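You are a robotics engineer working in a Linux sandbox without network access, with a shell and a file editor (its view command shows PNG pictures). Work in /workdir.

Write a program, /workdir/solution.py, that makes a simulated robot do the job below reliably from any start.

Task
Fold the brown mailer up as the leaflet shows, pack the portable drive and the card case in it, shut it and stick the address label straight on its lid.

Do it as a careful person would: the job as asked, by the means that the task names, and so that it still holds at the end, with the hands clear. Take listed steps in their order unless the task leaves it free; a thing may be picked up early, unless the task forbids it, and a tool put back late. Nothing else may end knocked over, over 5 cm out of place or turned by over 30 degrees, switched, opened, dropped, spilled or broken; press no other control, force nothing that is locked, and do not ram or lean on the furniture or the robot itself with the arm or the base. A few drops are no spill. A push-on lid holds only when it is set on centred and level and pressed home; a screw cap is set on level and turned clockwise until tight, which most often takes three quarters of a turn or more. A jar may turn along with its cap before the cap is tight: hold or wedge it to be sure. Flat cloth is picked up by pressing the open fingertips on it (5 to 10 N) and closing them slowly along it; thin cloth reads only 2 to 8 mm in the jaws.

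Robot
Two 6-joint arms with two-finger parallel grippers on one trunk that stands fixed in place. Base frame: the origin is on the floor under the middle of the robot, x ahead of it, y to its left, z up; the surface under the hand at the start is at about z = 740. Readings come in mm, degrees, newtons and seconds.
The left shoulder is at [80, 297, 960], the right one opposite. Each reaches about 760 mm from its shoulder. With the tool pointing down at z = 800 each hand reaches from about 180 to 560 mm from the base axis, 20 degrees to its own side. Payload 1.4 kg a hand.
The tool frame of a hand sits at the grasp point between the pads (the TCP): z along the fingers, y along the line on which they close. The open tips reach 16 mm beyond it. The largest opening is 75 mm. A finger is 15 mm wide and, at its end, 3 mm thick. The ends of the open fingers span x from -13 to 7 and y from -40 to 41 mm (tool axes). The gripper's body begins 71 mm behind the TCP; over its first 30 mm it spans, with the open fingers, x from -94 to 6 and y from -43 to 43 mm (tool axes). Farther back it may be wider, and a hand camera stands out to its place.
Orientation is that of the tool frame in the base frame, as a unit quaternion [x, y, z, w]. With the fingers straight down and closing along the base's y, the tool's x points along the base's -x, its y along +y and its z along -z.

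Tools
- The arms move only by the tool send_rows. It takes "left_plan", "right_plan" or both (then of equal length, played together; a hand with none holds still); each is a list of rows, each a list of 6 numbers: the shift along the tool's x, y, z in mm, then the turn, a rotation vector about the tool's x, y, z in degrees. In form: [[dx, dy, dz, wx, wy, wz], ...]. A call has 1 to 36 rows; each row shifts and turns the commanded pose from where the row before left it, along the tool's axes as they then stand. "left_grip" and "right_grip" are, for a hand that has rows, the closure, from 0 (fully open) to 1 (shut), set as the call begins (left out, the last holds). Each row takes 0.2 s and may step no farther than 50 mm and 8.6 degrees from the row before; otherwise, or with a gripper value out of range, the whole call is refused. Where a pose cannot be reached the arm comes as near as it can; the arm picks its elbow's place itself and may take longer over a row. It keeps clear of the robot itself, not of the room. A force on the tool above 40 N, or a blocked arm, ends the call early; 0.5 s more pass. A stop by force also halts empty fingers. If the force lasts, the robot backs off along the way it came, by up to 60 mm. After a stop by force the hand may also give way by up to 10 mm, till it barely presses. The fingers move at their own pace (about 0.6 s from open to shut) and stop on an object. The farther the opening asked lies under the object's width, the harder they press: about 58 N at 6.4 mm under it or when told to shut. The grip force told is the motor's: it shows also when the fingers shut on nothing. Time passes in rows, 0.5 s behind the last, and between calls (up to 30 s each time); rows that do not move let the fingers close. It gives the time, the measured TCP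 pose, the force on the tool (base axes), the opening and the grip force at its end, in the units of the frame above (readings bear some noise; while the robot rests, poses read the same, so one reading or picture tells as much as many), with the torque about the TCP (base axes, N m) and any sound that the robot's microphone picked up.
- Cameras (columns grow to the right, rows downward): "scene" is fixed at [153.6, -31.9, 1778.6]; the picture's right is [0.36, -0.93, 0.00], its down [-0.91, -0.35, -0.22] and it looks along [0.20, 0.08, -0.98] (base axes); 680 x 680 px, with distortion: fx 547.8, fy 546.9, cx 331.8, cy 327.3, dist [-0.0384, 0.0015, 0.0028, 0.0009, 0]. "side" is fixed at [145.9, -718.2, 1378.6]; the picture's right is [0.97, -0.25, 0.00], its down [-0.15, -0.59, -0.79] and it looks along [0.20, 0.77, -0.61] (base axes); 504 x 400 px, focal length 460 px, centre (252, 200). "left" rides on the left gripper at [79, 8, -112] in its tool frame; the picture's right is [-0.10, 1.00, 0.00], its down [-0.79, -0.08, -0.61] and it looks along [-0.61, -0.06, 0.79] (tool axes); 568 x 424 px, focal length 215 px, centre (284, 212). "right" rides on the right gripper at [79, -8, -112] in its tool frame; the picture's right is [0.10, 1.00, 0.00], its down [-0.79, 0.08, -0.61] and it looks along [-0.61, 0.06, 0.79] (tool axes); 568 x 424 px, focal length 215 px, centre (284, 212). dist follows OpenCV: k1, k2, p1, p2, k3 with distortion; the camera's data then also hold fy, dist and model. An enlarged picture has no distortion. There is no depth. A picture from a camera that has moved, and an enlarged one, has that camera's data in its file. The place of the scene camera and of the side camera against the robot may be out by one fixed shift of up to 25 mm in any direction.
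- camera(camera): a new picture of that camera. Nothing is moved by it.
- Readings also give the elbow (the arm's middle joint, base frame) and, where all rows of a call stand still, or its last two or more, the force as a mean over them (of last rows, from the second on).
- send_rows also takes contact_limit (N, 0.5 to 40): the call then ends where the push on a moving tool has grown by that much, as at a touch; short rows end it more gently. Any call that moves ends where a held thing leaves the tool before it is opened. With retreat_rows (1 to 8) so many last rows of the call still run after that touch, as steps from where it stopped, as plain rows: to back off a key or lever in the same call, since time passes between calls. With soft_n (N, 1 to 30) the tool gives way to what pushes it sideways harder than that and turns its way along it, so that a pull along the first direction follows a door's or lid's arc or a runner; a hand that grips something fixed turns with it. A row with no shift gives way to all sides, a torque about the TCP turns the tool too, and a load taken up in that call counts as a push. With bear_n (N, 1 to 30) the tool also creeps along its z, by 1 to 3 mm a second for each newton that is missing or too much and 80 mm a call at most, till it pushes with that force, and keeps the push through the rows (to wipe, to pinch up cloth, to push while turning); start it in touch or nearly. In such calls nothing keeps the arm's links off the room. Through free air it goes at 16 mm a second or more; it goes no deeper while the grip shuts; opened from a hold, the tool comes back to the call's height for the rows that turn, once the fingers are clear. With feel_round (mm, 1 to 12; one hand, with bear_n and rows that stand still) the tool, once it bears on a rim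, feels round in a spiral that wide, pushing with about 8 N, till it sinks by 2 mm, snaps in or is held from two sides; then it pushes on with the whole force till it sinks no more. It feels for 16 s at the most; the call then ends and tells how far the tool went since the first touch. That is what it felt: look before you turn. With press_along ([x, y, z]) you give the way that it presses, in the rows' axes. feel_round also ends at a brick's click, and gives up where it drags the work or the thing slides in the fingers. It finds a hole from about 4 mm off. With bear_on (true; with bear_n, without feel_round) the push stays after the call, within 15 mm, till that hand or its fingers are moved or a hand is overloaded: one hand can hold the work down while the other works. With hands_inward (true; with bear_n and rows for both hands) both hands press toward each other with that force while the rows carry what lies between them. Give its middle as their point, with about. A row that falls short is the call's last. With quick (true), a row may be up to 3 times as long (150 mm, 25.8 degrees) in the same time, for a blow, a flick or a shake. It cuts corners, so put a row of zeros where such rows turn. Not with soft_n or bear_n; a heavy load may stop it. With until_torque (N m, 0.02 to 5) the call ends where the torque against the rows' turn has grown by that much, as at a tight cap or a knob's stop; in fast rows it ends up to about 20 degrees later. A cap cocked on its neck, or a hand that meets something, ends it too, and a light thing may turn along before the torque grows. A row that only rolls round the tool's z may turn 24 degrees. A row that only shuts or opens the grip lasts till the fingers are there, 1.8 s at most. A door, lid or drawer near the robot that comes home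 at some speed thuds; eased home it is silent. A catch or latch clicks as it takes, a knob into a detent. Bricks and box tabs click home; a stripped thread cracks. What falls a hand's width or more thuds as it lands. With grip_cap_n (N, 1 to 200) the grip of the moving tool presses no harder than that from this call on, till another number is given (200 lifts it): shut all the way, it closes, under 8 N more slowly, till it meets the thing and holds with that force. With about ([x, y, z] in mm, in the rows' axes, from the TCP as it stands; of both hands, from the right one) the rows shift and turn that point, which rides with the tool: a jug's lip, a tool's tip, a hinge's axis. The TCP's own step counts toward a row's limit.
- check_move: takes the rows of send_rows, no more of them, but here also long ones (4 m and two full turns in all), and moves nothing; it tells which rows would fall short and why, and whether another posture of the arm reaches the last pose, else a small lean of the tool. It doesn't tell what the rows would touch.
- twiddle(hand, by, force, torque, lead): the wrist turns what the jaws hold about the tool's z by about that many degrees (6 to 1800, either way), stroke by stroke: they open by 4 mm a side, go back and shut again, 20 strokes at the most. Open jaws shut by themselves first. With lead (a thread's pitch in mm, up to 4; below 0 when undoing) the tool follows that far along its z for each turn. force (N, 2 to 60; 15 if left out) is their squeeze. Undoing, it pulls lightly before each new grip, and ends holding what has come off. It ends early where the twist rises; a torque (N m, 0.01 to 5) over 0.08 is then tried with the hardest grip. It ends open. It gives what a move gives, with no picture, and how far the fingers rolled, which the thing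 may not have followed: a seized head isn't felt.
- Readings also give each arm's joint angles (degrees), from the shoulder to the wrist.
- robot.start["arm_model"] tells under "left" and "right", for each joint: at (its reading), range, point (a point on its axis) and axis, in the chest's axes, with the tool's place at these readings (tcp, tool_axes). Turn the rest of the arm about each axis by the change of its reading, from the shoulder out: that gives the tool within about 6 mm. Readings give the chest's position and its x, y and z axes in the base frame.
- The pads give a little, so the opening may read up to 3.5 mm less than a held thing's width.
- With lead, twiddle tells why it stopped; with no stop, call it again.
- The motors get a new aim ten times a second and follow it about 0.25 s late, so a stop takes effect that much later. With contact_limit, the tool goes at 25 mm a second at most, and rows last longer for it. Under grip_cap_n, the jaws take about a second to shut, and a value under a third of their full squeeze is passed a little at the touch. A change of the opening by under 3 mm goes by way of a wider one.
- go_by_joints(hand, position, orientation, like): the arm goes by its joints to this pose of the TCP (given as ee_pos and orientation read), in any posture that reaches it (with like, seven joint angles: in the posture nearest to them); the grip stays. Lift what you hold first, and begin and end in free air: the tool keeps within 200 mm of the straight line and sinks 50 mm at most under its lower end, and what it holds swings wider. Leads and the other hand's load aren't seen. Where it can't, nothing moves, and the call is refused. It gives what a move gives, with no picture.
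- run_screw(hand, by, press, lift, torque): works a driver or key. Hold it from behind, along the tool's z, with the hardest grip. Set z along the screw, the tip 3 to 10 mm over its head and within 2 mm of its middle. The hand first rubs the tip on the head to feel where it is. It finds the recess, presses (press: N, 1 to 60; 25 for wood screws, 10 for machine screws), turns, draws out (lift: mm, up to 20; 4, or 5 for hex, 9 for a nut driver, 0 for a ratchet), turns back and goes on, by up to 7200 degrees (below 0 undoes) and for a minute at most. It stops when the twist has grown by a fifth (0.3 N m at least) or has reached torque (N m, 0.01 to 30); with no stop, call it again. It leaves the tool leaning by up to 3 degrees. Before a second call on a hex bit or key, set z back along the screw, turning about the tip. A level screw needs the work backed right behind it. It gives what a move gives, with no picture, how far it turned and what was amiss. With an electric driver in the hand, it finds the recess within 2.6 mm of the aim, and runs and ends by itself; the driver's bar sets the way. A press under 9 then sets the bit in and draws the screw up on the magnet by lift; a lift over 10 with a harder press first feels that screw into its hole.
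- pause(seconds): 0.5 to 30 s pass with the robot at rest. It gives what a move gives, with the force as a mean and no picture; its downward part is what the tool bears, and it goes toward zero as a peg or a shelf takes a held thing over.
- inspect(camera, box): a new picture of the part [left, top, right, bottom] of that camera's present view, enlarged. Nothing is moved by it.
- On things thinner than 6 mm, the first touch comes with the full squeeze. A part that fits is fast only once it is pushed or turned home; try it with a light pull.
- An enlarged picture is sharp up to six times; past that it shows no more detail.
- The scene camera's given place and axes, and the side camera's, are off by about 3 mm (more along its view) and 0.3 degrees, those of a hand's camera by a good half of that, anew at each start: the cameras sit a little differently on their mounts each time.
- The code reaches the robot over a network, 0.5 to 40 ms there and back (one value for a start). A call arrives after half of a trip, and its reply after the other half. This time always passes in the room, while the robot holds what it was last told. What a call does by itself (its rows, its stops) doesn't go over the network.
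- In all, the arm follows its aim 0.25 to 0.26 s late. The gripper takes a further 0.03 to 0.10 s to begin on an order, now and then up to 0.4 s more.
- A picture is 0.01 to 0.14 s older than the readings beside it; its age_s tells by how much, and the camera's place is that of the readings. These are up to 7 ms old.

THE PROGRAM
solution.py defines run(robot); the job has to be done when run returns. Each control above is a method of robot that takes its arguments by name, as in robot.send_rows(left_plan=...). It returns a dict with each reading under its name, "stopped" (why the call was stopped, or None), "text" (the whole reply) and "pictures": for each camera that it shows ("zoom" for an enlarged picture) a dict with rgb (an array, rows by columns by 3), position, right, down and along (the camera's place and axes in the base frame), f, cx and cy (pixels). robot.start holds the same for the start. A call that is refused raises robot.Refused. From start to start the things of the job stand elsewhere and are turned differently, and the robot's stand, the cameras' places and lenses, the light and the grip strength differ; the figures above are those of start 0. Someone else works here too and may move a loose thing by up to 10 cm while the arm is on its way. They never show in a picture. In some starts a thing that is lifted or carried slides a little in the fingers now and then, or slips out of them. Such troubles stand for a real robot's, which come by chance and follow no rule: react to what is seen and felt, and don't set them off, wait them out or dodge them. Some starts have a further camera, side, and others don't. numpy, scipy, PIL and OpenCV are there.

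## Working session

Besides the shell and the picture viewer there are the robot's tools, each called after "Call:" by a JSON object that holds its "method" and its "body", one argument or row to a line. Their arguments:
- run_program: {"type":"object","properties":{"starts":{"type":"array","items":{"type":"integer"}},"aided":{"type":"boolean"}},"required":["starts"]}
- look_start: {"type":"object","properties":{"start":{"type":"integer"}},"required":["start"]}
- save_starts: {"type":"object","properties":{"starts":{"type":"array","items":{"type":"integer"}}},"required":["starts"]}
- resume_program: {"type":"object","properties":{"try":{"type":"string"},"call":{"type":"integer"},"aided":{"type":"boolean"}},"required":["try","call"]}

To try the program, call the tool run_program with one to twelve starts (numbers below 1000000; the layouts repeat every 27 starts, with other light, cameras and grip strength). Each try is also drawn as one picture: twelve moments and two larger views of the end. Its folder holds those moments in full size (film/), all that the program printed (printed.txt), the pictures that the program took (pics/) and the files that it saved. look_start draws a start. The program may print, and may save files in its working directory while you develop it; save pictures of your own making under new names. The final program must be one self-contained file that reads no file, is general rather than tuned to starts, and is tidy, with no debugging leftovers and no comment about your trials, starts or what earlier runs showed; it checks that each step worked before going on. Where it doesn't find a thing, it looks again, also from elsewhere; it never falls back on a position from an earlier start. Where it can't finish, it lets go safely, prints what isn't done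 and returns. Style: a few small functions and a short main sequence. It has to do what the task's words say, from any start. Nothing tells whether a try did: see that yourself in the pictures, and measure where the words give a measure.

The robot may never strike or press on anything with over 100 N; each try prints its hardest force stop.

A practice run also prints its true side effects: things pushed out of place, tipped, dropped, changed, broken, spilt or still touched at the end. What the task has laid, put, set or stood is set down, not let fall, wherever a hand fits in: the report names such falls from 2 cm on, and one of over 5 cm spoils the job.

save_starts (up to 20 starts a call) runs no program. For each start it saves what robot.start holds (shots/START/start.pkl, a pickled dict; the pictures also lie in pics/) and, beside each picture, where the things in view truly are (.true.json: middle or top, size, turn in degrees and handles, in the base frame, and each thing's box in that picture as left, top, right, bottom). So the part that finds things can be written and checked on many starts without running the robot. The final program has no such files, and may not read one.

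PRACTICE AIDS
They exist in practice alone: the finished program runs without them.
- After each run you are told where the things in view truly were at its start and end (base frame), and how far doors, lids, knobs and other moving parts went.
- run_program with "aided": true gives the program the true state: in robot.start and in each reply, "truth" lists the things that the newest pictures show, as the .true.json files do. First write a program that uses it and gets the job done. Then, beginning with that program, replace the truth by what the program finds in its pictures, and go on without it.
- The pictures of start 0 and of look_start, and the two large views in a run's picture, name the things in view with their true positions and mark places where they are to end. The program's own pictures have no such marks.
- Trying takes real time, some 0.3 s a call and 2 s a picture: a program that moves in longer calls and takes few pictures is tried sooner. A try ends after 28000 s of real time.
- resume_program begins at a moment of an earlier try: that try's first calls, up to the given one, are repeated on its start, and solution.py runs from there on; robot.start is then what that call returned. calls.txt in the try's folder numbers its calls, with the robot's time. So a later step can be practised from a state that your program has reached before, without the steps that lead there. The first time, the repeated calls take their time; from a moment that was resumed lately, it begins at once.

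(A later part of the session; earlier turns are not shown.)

```bash
cd /workdir; ls; ls dev; wc -l dev/*.py
```

```text
build.py
cal.pkl
dev
geo.py
m.png
m2.png
mont.py
p.sh
pics
rect.py
runs
shots
show.py
solution.py
start0
t.py
tab.py
v.py
a_geom.py
b_see.py
c_arm.py
d_rig.py
design.py
e1.py
e2.py
e3.py
e3b.py
e4.py
e5.py
e6.py
f_fold.py
lib0.py
mock.py
util.py
x1.py
x2.py
x3.py
x4.py
x5.py
x6.py
x7.py
x8.py
x9.py
y1.py
y2.py
y3.py
y4.py
y5.py
y6.py
z_dev.py
  168 dev/a_geom.py
  109 dev/b_see.py
  126 dev/c_arm.py
  179 dev/d_rig.py
   93 dev/design.py
   11 dev/e1.py
   22 dev/e2.py
   34 dev/e3.py
   15 dev/e3b.py
   23 dev/e4.py
   21 dev/e5.py
   23 dev/e6.py
  185 dev/f_fold.py
   70 dev/lib0.py
   41 dev/mock.py
   34 dev/util.py
   21 dev/x1.py
   23 dev/x2.py
   23 dev/x3.py
   15 dev/x4.py
   35 dev/x5.py
   52 dev/x6.py
   34 dev/x7.py
   16 dev/x8.py
    8 dev/x9.py
   14 dev/y1.py
   26 dev/y2.py
   22 dev/y3.py
   19 dev/y4.py
   18 dev/y5.py
   17 dev/y6.py
   83 dev/z_dev.py
 1580 total
```

```bash
cd /workdir; cat dev/a_geom.py dev/b_see.py
```

```text
"""Folds a roll-end mailer, packs it, shuts it and labels it. Units: mm, degrees, newtons."""
import re
from itertools import accumulate, product

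import cv2
import numpy as np
from scipy.linalg import block_diag
from scipy.spatial.transform import Rotation

# ---------------------------------------------------------------- frames

X, Y, Z = np.eye(3)
TABLE = 740.0
SIDE = {"left": 1, "right": -1}
HAND = {1: "left", -1: "right"}
DOWN = np.diag([-1.0, 1.0, -1.0])


def vec(*values):
    return np.array(values, float)


def unit(v):
    return v / np.maximum(np.linalg.norm(v, axis=-1, keepdims=True), 1e-9)


def sind(a):
    return np.sin(np.radians(a))


def cosd(a):
    return np.cos(np.radians(a))


def wrap(a, period=360.0):
    return (a + period / 2) % period - period / 2


def turn(vector):
    """Rotation matrix of a rotation vector."""
    return cv2.Rodrigues(np.radians(np.asarray(vector, float)))[0]


def turn_of(R):
    return np.degrees(Rotation.from_matrix(R[:3, :3]).as_rotvec())


def pose(p=(0, 0, 0), R=np.eye(3)):
    T = np.eye(4)
    T[:3, :3], T[:3, 3] = R, p
    return T


def inv(T):
    return pose(-T[:3, :3].T @ T[:3, 3], T[:3, :3].T)


def apply(T, points):
    return np.asarray(points, float) @ T[:3, :3].T + T[:3, 3]


def about(point, vector):
    R = turn(vector)
    return pose(point - R @ point, R)


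def on_table(x, y, heading):
    return pose((x, y, TABLE), turn(Z * heading))


def heading_of(T):
    return np.degrees(np.arctan2(T[1, 0], T[0, 0]))


# ---------------------------------------------------------------- the mailer's pattern
# Mailer frame: origin under the middle of the floor, x toward the lid, y to the left, z up.

HALF = 1.25
DEPTH, WIDTH, HEIGHT = 61.5, 98.3, 63.0
EAR, WING, LID = 95.0, 87.2, 120.0


def mirrored(half):
    return half + [(x, -y) for x, y in half[::-1]]


def pattern():
    """Each panel's parent, a point on its crease, the crease's axis and its outline when flat."""
    panels = {
        "floor": (None, (0, 0), X, mirrored([(-DEPTH, WIDTH), (DEPTH, WIDTH)])),
        "front": ("floor", (-DEPTH, 0), Y,
                  mirrored([(-113, 0.1), (-116, 7.5), (-123.7, 10.5), (-123.7, EAR), (-DEPTH, EAR)])),
        "back": ("floor", (DEPTH, 0), -Y, mirrored([(DEPTH, EAR), (124.6, EAR)])),
        "lid": ("back", (124.6, 0), -Y, mirrored([(124.6, WING), (244.6, WING)])),
        "flap": ("lid", (244.6, 0), -Y,
                 mirrored([(244.6, 83), (279, 83), (287.5, 81.3), (294.6, 76.6), (299.3, 69.4), (301, 61)])),
    }
    ear = [(64.5, EAR), (64.5, 147.5), (68.3, 151.5), (106, 151.5), (119.5, 126), (121.7, EAR)]
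    wing = [(127.5, WING), (128.6, 95), (133, 104.5), (140, 114), (150, 123), (162, 131.5), (178, 141.2),
            (218.6, 141.2), (238, WING)]

    def strip(*half):
        return list(half) + [(-x, y) for x, y in half[::-1]]

    sided = {
        "front ear": ("front", EAR, [(-x, y) for x, y in ear]),
        "back ear": ("back", EAR, ear),
        "wing": ("lid", WING, wing),
        "outer": ("floor", WIDTH, strip((61, WIDTH), (62.7, 104), (62.7, 161.3))),
        "top": ("outer", 161.3, strip((58.5, 161.3), (58.3, 168))),
        "inner": ("top", 168, strip((58.3, 168), (55.3, 228.3), (44, 228.3), (42, 231.5), (22, 231.5), (20, 228.3))),
    }
    for s in (1, -1):
        for name, (parent, crease, outline) in sided.items():
            panels[name, s] = (parent if parent in panels else (parent, s), (0, s * crease), s * X,
                               [(x, s * y) for x, y in outline])
    return {name: (parent, vec(*crease, HALF), axis, np.array([(x, y, HALF) for x, y in outline]))
            for name, (parent, crease, axis, outline) in panels.items()}


PANELS = pattern()


def folded(angles):
    """Pose of each panel in the mailer frame for these crease angles."""
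    poses = {None: np.eye(4)}
    for name, (parent, crease, axis, _) in PANELS.items():
        poses[name] = poses[parent] @ about(crease, axis * angles.get(name, 0.0))
    return poses


def inside(outline, points):
    a, b = outline[:, None, :2], np.roll(outline, 1, 0)[:, None, :2]
    x, y = points[:, 0], points[:, 1]
    spans = (a[..., 1] > y) != (b[..., 1] > y)
    cut = a[..., 0] + (y - a[..., 1]) * (b[..., 0] - a[..., 0]) / (b[..., 1] - a[..., 1] + 1e-12)
    return (spans & (x < cut)).sum(0) % 2 == 1


def rim_samples(outline, spacing=5.0):
    """Points along an outline, and the outward direction at each."""
    ahead = np.roll(outline, -1, 0)
    sense = np.sign(np.cross(outline, ahead)[:, 2].sum())
    points, outward = [], []
    for a, b in zip(outline, ahead):
        n = int(np.linalg.norm(b - a) / spacing)
        points += [a + (b - a) * (i + 0.5) / n for i in range(n)]
        outward += [sense * np.cross(unit(b - a), Z)] * n
    return np.array(points), np.array(outward)


RIMS = {name: rim_samples(panel[3]) for name, panel in PANELS.items()}


def covered(poses, eye, points, before=np.inf, skip=None):
    """Which rays from the eye through the points meet a panel (with before: that far ahead of the point)."""
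    hit = np.zeros(len(points), bool)
    reach = np.linalg.norm(points - eye, axis=1)
    for name, panel in PANELS.items():
        if name != skip:
            T = inv(poses[name])
            e, p = apply(T, eye), apply(T, points)
            t = (HALF - e[2]) / (p[:, 2] - e[2] + 1e-9)
            near = (t > 0) & (((1 - t) * reach > before) | np.isinf(before))
            hit |= near & inside(panel[3], e + t[:, None] * (p - e))
    return hit


# ---------------------------------------------------------------- pictures

class View:
    """A picture with its camera; self.T places the camera in the base frame."""

    def __init__(self, picture):
        self.rgb = picture["rgb"]
        axes = np.stack([picture["right"], picture["down"], picture["along"]], 1)
        self.T = pose(picture["position"], Rotation.from_matrix(axes).as_matrix())
        self.f = vec(picture["f"], picture.get("fy", picture["f"]))
        self.centre = vec(picture["cx"], picture["cy"]) - 0.5
        self.dist = picture.get("dist", np.zeros(5))
        self.log = np.log(cv2.GaussianBlur(self.rgb.astype(np.float32), (0, 0), 0.7) + 6)
        self.warmth = self.log[..., 0] - self.log[..., 2]
        self.clear = np.ones(self.rgb.shape[:2], np.float32)

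    def pixels(self, seen):
        """Pixels of points given in the camera's own frame."""
        x, y = (seen[..., i] / np.maximum(seen[..., 2], 1.0) for i in (0, 1))
        k1, k2, p1, p2, k3 = self.dist
        r = np.minimum(x * x + y * y, 2.0)
        gain = 1 + k1 * r + k2 * r ** 2 + k3 * r ** 3
        bent = [x * gain + 2 * p1 * x * y + p2 * (r + 2 * x * x), y * gain + p1 * (r + 2 * y * y) + 2 * p2 * x * y]
        return np.stack(bent, -1) * self.f + self.centre

    def project(self, points):
        return self.pixels(apply(inv(self.T), points))

    def hide(self, parts, margin):
        """Marks the pixels that these convex parts cover as not to be trusted."""
        for part in parts:
            seen = apply(inv(self.T), part)
            if (seen[:, 2] > 20).sum() > 2:
                hull = cv2.convexHull(np.clip(self.pixels(seen[seen[:, 2] > 20]), -5e3, 5e3).astype(np.int32))
                cv2.fillConvexPoly(self.clear, hull, 0)
                cv2.polylines(self.clear, [hull], True, 0, 2 * margin)

    def sample(self, image, pixels):
        grid = np.clip(pixels, -1e4, 1e4).astype(np.float32)
        return cv2.remap(image, grid[..., 0], grid[..., 1], cv2.INTER_LINEAR, borderValue=0)


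def outline_points(angles, eye):
    """The points of the mailer's outline as seen from the eye: (panel, points when flat, outward directions)."""
    poses, parts = folded(angles), []
    for name, (points, outward) in RIMS.items():
        T = poses[name]
        rays = unit(points - apply(inv(T), eye))
        across = unit(np.cross(rays, np.cross(Z, outward)))
        across *= np.sign(np.sum(across * outward, 1))[:, None]
        edge = points + HALF * np.sign(across[:, 2:]) * Z
        free = ~covered(poses, eye, apply(T, edge + 4 * across))
        free &= covered(poses, eye, apply(T, edge - 4 * across))
        if free.any():
            parts.append((name, edge[free], across[free]))
    return parts


def place_parts(parts, angles, offset=0.0):
    poses = folded(angles)
    return np.vstack([apply(poses[name], edge + offset * across) for name, edge, across in parts])


def find_edges(view, at, normal, span):
    """Along each normal: how far off the step from card to no card lies, and whether there is one."""
    steps = np.arange(-span - 2, span + 2.01, 0.5)
    line = at[:, None] + steps[:, None] * normal[:, None]
    profile = view.sample(view.warmth, line)
    drop = profile[:, :-8] - profile[:, 8:]
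    drop[(drop > 1.3)] = 0
    best = np.argmax(drop * (1 - 0.3 * np.abs(steps[4:-4]) / span), 1)
    rows = np.arange(len(at))[:, None]
    window = profile[rows, best[:, None] + np.arange(9)]
    slope = np.maximum(window[:, :-1] - window[:, 1:], 0) ** 2 + 1e-12
    shift = steps[best] + 0.25 + 0.5 * (slope @ np.arange(8)) / slope.sum(1)
    visible = view.sample(view.clear, line).min(1) > 0.99
    return shift, visible & (drop[rows[:, 0], best] > 0.2), visible


def fit_outline(views, model, prior, spans, start):
    """Fits model(x) -> (the mailer's pose in each camera, crease angles) to the outline; x has mean 0 and this prior.

    Returns x, its covariance and the share of the outline in view that was found where the model has it."""
    x, firmness = np.array(start, float), np.linalg.inv(prior)
    for span in spans:
        places, angles = model(x)
        matches, in_view = [], 0
        for view, T in zip(views, places):
            parts = outline_points(angles, inv(T)[:3, 3])
            at = view.pixels(apply(T, place_parts(parts, angles)))
            normal = unit(view.pixels(apply(T, place_parts(parts, angles, 1.0))) - at)
            shift, good, visible = find_edges(view, at, normal, span)
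            matches.append((view, parts, good, normal, np.sum(at * normal, 1) + shift))
            in_view += visible.sum()

        def misses(y):
            places, angles = model(y)
            return np.concatenate([(np.sum(v.pixels(apply(T, place_parts(parts, angles))) * normal, 1) - aim)[good]
                                   for (v, parts, good, normal, aim), T in zip(matches, places)])

        miss = misses(x)
        J = np.stack([(misses(x + 0.1 * d) - miss) / 0.1 for d in np.eye(len(x))], 1)
        step = np.zeros(len(x))
        for scale in (span / 2, span / 3, span / 4, span / 4):
            weight = 0.5 / (1 + ((miss + J @ step) / scale) ** 2) ** 2
            information = J.T @ (weight[:, None] * J) + firmness
            step = -np.linalg.solve(information, J.T @ (weight * miss) + firmness @ x)
        x = x + step
    return x, np.linalg.inv(information), np.sum(np.abs(miss + J @ step) < 1.2) / max(in_view, 20)
```

```bash
cd /workdir; cat dev/c_arm.py dev/d_rig.py
```

```text
# ---------------------------------------------------------------- the arms

WRIST = vec(44.1, 0, 166.3)
TIP = vec(0, 0, 16)
BAR = vec(6, 0, -57)
AXES = (2, 1, 1, 1, 0, 2)
STIFFNESS = vec(250, 450, 300, 18, 14, 7) * 1000 * np.radians(1) ** 2
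LIMITS = np.array([(-140, 140), (-88, 118), (16, 175), (-88, 88), (-88, 88), (-118, 118)], float)


def hand(x, y, z, heading=0.0, lean_x=0.0, lean_y=0.0):
    """A tool pose by its fingertips' place, the heading of the fingers' broad side and the hand's lean."""
    R = turn((-lean_y, lean_x, 0)) @ turn(Z * heading) @ DOWN
    return pose(vec(x, y, z) - R @ TIP, R)


def hand_values(T):
    up = -T[:3, 2]
    lean = unit(up[:2]) * np.degrees(np.arccos(np.clip(up[2], -1, 1)))
    return vec(*apply(T, TIP), heading_of(turn((lean[1], -lean[0], 0)) @ T[:3, :3] @ DOWN), *lean)


def joints_for(s, T):
    """Joint angles (azimuth, shoulder, elbow, pitch, yaw, roll) that put hand s at the poses T."""
    wrist = T[:, :3, 3] - T[:, :3, :3] @ WRIST - vec(60, 300 * s, 960)
    azimuth = np.degrees(np.arctan2(wrist[:, 1], wrist[:, 0]))
    M = Rotation.from_euler("z", -azimuth[:, None], degrees=True).as_matrix() @ T[:, :3, :3]
    pitch = np.degrees(np.arctan2(M[:, 0, 2], M[:, 2, 2])) % 360
    yaw = -np.degrees(np.arcsin(np.clip(M[:, 1, 2], -1, 1)))
    roll = np.degrees(np.arctan2(M[:, 1, 0], M[:, 1, 1]))
    out, up = np.hypot(wrist[:, 0], wrist[:, 1]) - 20 - 74 * sind(pitch), wrist[:, 2] - 74 * cosd(pitch)
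    reach = np.hypot(out, up)
    bend = np.degrees(np.arccos(np.clip((reach ** 2 - 264 ** 2 - 252.25 ** 2) / (2 * 264 * 252.25), -1, 1)))
    shoulder = np.degrees(np.arctan2(out, up) - np.arctan2(252.25 * sind(bend), 264 + 252.25 * cosd(bend)))
    elbow = bend + 13.76 - np.maximum(reach - 516.25, 0)
    return np.stack([azimuth, shoulder, elbow, pitch - shoulder - bend - 13.76, yaw, roll], 1)


def joint_room(s, T):
    """How far the joints stay from their ends at each of the poses T."""
    q = joints_for(s, np.array(T))
    return np.minimum(q - LIMITS[:, 0], LIMITS[:, 1] - q).min(1)


def joint_frames(s, T):
    q = joints_for(s, T[None])[0]
    steps = [pose((60, 300 * s, 960), turn(Z * q[0])), pose(20 * X, turn(Y * q[1])),
             pose(264 * Z, turn(Y * (q[2] - 13.76))), pose(252.25 * Z, turn(Y * (q[3] + 13.76))),
             pose(74 * Z, turn(X * q[4])), pose(R=turn(Z * q[5]))]
    return list(accumulate(steps, np.matmul))


def twist(axis, point, centre):
    return np.r_[np.radians(np.cross(axis, centre - point)), axis]


# What an arm's readings may miss: joint offsets, sag, shift and tilt of its mount, shift of its camera.
FAULT_MEAN = {s: np.zeros(19) for s in (1, -1)}
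FAULT_SIGMA = np.r_[1, 1, 1, 2, 1.2, 1.5, 0.3, 0.3, 1, 0.5, 0.5, 7, 3, 3, 0.6, 0.8, 1.5, 1.5, 1.5]


def fault_effects(s, T, camera=False):
    """How each fault shifts and turns the tool (or its camera) about the TCP."""
    frames, tcp = joint_frames(s, T), T[:3, 3]
    weight = apply(T, (-54, 0, -126))
    joints = [twist(F[:3, axis], F[:3, 3], tcp) for F, axis in zip(frames, AXES)]
    sag = [j * (np.cross(F[:3, 3] - weight, Z) @ j[3:]) / 100 for F, j in zip(frames[1:], joints[1:])]
    tilt = [twist(axis, frames[0][:3, 3], tcp) for axis in (X, Y)]
    return np.vstack([joints, sag, np.eye(3, 6), tilt, np.c_[T[:3, :3].T * camera, np.zeros((3, 3))]]).T


def nudged(T, change, centre):
    return pose(change[:3]) @ about(centre, change[3:]) @ T


def give(s, T, force, point):
    """How far the command must lie beyond pose T (shift and turn) to push with this force at this point."""
    joints = np.array([twist(F[:3, axis], F[:3, 3], point) for F, axis in zip(joint_frames(s, T), AXES)])
    return (joints[:, :3] @ force / STIFFNESS) @ joints


def corners(x, y, z):
    return np.array(list(product(x, y, z)), float)


def hand_parts(s, opening):
    """Corner points, in the tool frame, of convex parts that together hold the hand; the last two are its camera."""
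    sections = [(16, -6, 2.5), (-14, -32, 7), (-35, -50, 15), (-52, -95, 23), (-72, -95, 38)]
    parts = []
    for side in (1, -1):
        rings = [corners((6, x), (side * opening / 2, side * (opening / 2 + t)), [z]) for z, x, t in sections]
        parts += [np.vstack(rings[:3]), np.vstack(rings[2:])]
    return parts + [corners((-95, 6), (-50, 50), (-71, -101)), corners((-80, -8), (-36, 36), (-101, -200)),
                    corners((-10, 80), (-5 + 5 * s, 5 + 5 * s), (-125, -142)),
                    corners((72, 103), (8 * s - 14, 8 * s + 14), (-112, -144))]


# The upper arm, the forearm, the wrist and its motor, each in the frame of its joint.
LINKS = [(1, corners((-45, 45), (-45, 45), (-45, 309))), (2, corners((-38, 38), (-38, 38), (-38, 285))),
         (3, corners((-32, 32), (-38, 38), (-32, 106))), (3, corners((-102, -25), (-31, 31), (25, 106)))]


def arm_parts(s, T, opening):
    frames = joint_frames(s, T)
    return [apply(T, part) for part in hand_parts(s, opening)] + [apply(frames[i], part) for i, part in LINKS]


CHEST = corners((-100, 150), (-400, 400), (860, 897))
SKIN = {s: np.vstack([(a + b) / 2 for part in hand_parts(s, 0)[4:] for a, b in product(part, part)]) for s in HAND}


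def room(s, poses):
    """The least of the joints' room (degrees) and a third of the hand's distance from the chest, at each pose."""
    poses = np.array(poses)
    skin = SKIN[s] @ poses[:, :3, :3].transpose(0, 2, 1) + poses[:, None, :3, 3]
    outside = np.maximum(skin - CHEST.max(0), CHEST.min(0) - skin).max(2).min(1)
    return np.minimum(joint_room(s, poses), outside / 3)


def within_reach(s, T, wanted=6.0):
    """T, leant forward or back about the fingertips by as little as the arm needs."""
    leans = np.array(sorted(range(-30, 31, 2), key=abs))
    poses = [about(apply(T, TIP), Y * lean) @ T for lean in leans]
    return poses[np.argmax(np.minimum(room(s, poses), wanted))]


# ---------------------------------------------------------------- the robot, and what it believes

class Stuck(Exception):
    """A step could not be brought to its end."""


FAULTS = {1: slice(0, 19), -1: slice(19, 38), "scene": slice(38, 44), "mailer": slice(44, 47)}


class Rig:
    """Moves the hands to true poses; keeps one Gaussian belief about the arms' faults, the scene camera's
    and the mailer's place, and refines it with every picture."""

    def __init__(self, robot):
        self.robot, self.reply = robot, robot.start
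        self.scene = View(robot.start["pictures"]["scene"])
        self.aim = {s: self.reading(s) for s in HAND}
        self.mean = np.r_[FAULT_MEAN[1], FAULT_MEAN[-1], np.zeros(9)]
        self.cov = np.diag(np.r_[FAULT_SIGMA, FAULT_SIGMA, 12, 12, 12, 0.3, 0.3, 0.3, 30, 30, 10] ** 2)
        self.angles = {name: 0.0 for name in PANELS if name != "floor"}
        self.clicks, self.rests, self.unsure = 0, {}, set()

    @property
    def mailer(self):
        return on_table(*self.mean[FAULTS["mailer"]])

    def reading(self, s):
        quaternion = self.reply[HAND[s] + "_orientation"]
        return pose(self.reply[HAND[s] + "_ee_pos"], Rotation.from_quat(quaternion).as_matrix())

    def opening(self, s):
        return self.reply[HAND[s] + "_grip_width"]

    def load(self, s):
        return self.reply[HAND[s] + "_wrist_force"][2]

    def corrected(self, s, T, sign=1):
        return nudged(T, sign * fault_effects(s, T) @ self.mean[FAULTS[s]], T[:3, 3])

    def where(self, s):
        return self.corrected(s, self.reading(s))

    def aimed(self, s):
        return self.corrected(s, self.aim[s])

    def at(self, s, x, y, z, heading=0.0, lean_x=0.0, lean_y=0.0):
        """A pose in the mailer's frame, given as for the left hand and mirrored for the right."""
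        return within_reach(s, self.mailer @ hand(x, s * y, z, s * heading, lean_x, s * lean_y))

    def row_poses(self, paths, step):
        """Poses, row by row, through each hand's waypoints; the hands pass their waypoints together."""
        last = {s: hand_values(self.aim[s]) for s in paths}
        poses = {s: [] for s in paths}
        for i in range(max(map(len, paths.values()))):
            goal = {s: hand_values(path[min(i, len(path) - 1)]) for s, path in paths.items()}
            change = np.array([goal[s] - last[s] for s in paths])
            turning = np.hypot(change[:, 3], np.linalg.norm(change[:, 4:], axis=1)).max()
            n = int(max(np.linalg.norm(change[:, :3], axis=1).max() / step, turning / 6.5)) + 1
            for s in paths:
                poses[s] += [hand(*values) for values in np.linspace(last[s], goal[s], n + 1)[1:]]
            last = goal
        return poses

    def play(self, poses, **orders):
        """Sends one call's rows. Returns why they were stopped, if they were."""
        for s, path in poses.items():
            rows = [inv(a) @ b for a, b in zip([self.aim[s]] + path, path)]
            orders[HAND[s] + "_plan"] = [np.r_[row[:3, 3], turn_of(row)].round(4).tolist() for row in rows]
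            self.aim[s] = path[-1]
        pressed = {s: self.reading(s) for s in HAND if self.load(s) > 10}
        self.reply = self.robot.send_rows(**orders)
        self.clicks += self.reply["text"].count("click")
        if self.reply["stopped"] or "out of reach" in self.reply["text"]:
            self.aim, self.unsure = {s: pressed.get(s, self.reading(s)) for s in HAND}, set(HAND)
            return self.reply["stopped"] or "a hand fell short of its aim"

    def move(self, paths, step=40, grip=None, wait=0, carrying=False, **orders):
        """Takes each hand along its path in rows of this many mm, after setting its grip."""
        poses = self.row_poses({s: [self.corrected(s, T, -1) for T in path] for s, path in paths.items()}, step)
        for s in paths:
            poses[s] += [poses[s][-1]] * wait
            if joint_room(s, poses[s]).min() < 0:
                raise Stuck(f"a pose lies beyond the {HAND[s]} arm's reach")
            if grip is not None:
                orders[HAND[s] + "_grip"] = float(grip)
        idle, slips = {s: [self.aim[s]] for s in HAND if s not in paths}, 0
        while any(poses.values()):
            stop = self.play({s: path[:36] for s, path in poses.items()}, **orders)
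            if not stop:
                poses = {s: path[36:] for s, path in poses.items()}
            elif "left the tool" in stop and not carrying and slips < 3:
                row, slips = int(re.search(r"row (\d+)|$", stop)[1] or 1), slips + 1
                poses = self.row_poses({**idle, **{s: path[min(row, len(path)) - 1:] for s, path in poses.items()}}, 12)
            else:
                raise Stuck(stop)

    def grip(self, s, closure, force=200):
        aims = dict(self.aim)
        if self.play({s: [self.aim[s]] * 5}, grip_cap_n=force, **{HAND[s] + "_grip": float(closure)}):
            self.play(self.row_poses({s: [T] for s, T in aims.items()}, 12))

    def touch(self, s, T, start=7.0, lowest=-9.0):
        """Lowers the hand from above T till it bears on something. Returns T at the height of that touch."""
        for height in np.arange(start, lowest, -2.0):
            self.move({s: [pose(height * Z) @ T]}, step=15)
            if self.load(s) > 4.5:
                break
        return pose((self.where(s)[2, 3] - T[2, 3]) * Z) @ T

    def pushing(self, s, T, force, part=TIP):
        """The aim at which this part of the hand, held at T, presses with this force (mailer's axes, mirrored)."""
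        point = apply(T, part)
        return nudged(T, give(s, T, self.mailer[:3, :3] @ (vec(1, s, 1) * force), point), point)

    def bearing(self, s, force, inward=0.0):
        """The aim at which a hand that rests on the mailer presses it down."""
        T, part = self.rests[s]
        return self.pushing(s, T, (0, -inward, -force), part)

    def settle(self, s):
        """After a stop the command is not known; in free air it is where the hand is."""
        if s in self.unsure:
            self.aim[s] = self.reading(s)
            self.unsure.discard(s)

    def view(self, camera, centre=None, radius=300):
        """A new picture: of a hand's camera, or of the scene camera enlarged round a point."""
        if camera in HAND:
            view = View(self.robot.camera(camera=HAND[camera])["pictures"][HAND[camera]])
        else:
            centre = apply(self.mailer, (60, 0, 40)) if centre is None else centre
            half = radius * self.scene.f[0] / np.linalg.norm(centre - self.scene.T[:3, 3])
            middle = np.clip(self.scene.project(centre), half, np.array(self.scene.rgb.shape[1::-1]) - half)
            box = np.r_[middle - half, middle + half].round().astype(int).tolist()
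            view = View(self.robot.inspect(camera="scene", box=box)["pictures"]["zoom"])
        view.camera, view.read = camera, view.T
        view.centre_of_turn = (self.reading(camera) if camera in HAND else view.T)[:3, 3]
        view.effects = np.zeros((6, len(self.mean)))
        view.effects[:, FAULTS[camera]] = fault_effects(camera, self.reading(camera), True) if camera in HAND else np.eye(6)
        view.T = nudged(view.read, view.effects @ self.mean, view.centre_of_turn)
        for s in HAND:
            parts = arm_parts(s, self.where(s), self.opening(s))
            view.hide(parts[:6] if s == camera else parts, 5)
        view.hide([CHEST], 5)
        return view

    def look(self, cameras, moved=3.0, bent=(), guesses=({},)):
        """Fits the mailer to new pictures. It may have moved by so much, and the bent creases may be far off
        their last angle or one of the guesses. Returns the share of its outline that was found."""
        views = [self.view(camera) for camera in cameras]
        self.cov[FAULTS["mailer"], FAULTS["mailer"]] += np.diag([moved, moved, moved / 3]) ** 2
        H = np.vstack([view.effects for view in views] + [np.eye(len(self.mean))[FAULTS["mailer"]]])
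        play = [vec(0.8, 0.8, 0.8, 0.35, 0.35, 0.25) * (1 if c in HAND else 0.05) for c in cameras]
        spread = H @ self.cov @ H.T + np.diag(np.r_[np.concatenate(play), 0, 0, 0] ** 2)
        prior = block_diag(spread, np.diag([12.0 if name in bent else 1.0 for name in self.angles]) ** 2)
        expected, n = H @ self.mean, len(H)
        fits = []
        for guess in guesses:
            angles = {**self.angles, **guess}

            def model(x):
                z = expected + x[:n]
                places = [inv(nudged(v.read, z[6 * i:6 * i + 6], v.centre_of_turn)) @ on_table(*z[-3:])
                          for i, v in enumerate(views)]
                return places, {name: angle + change for (name, angle), change in zip(angles.items(), x[n:])}

            x, cov, share = fit_outline(views, model, prior, (20, 12, 7, 4, 2.5, 2), np.zeros(len(prior)))
            fits.append((share, x[:n], cov[:n, :n], model(x)[1]))
        share, x, cov, angles = max(fits, key=lambda fit: fit[0])
        if share > 0.5:
            gain = self.cov @ H.T @ np.linalg.inv(spread)
            self.mean, self.cov = self.mean + gain @ x, self.cov - gain @ (spread - cov) @ gain.T
            self.angles = angles
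        for view in views:
            view.T = nudged(view.read, view.effects @ self.mean, view.centre_of_turn)
        self.views = views
        return share
```

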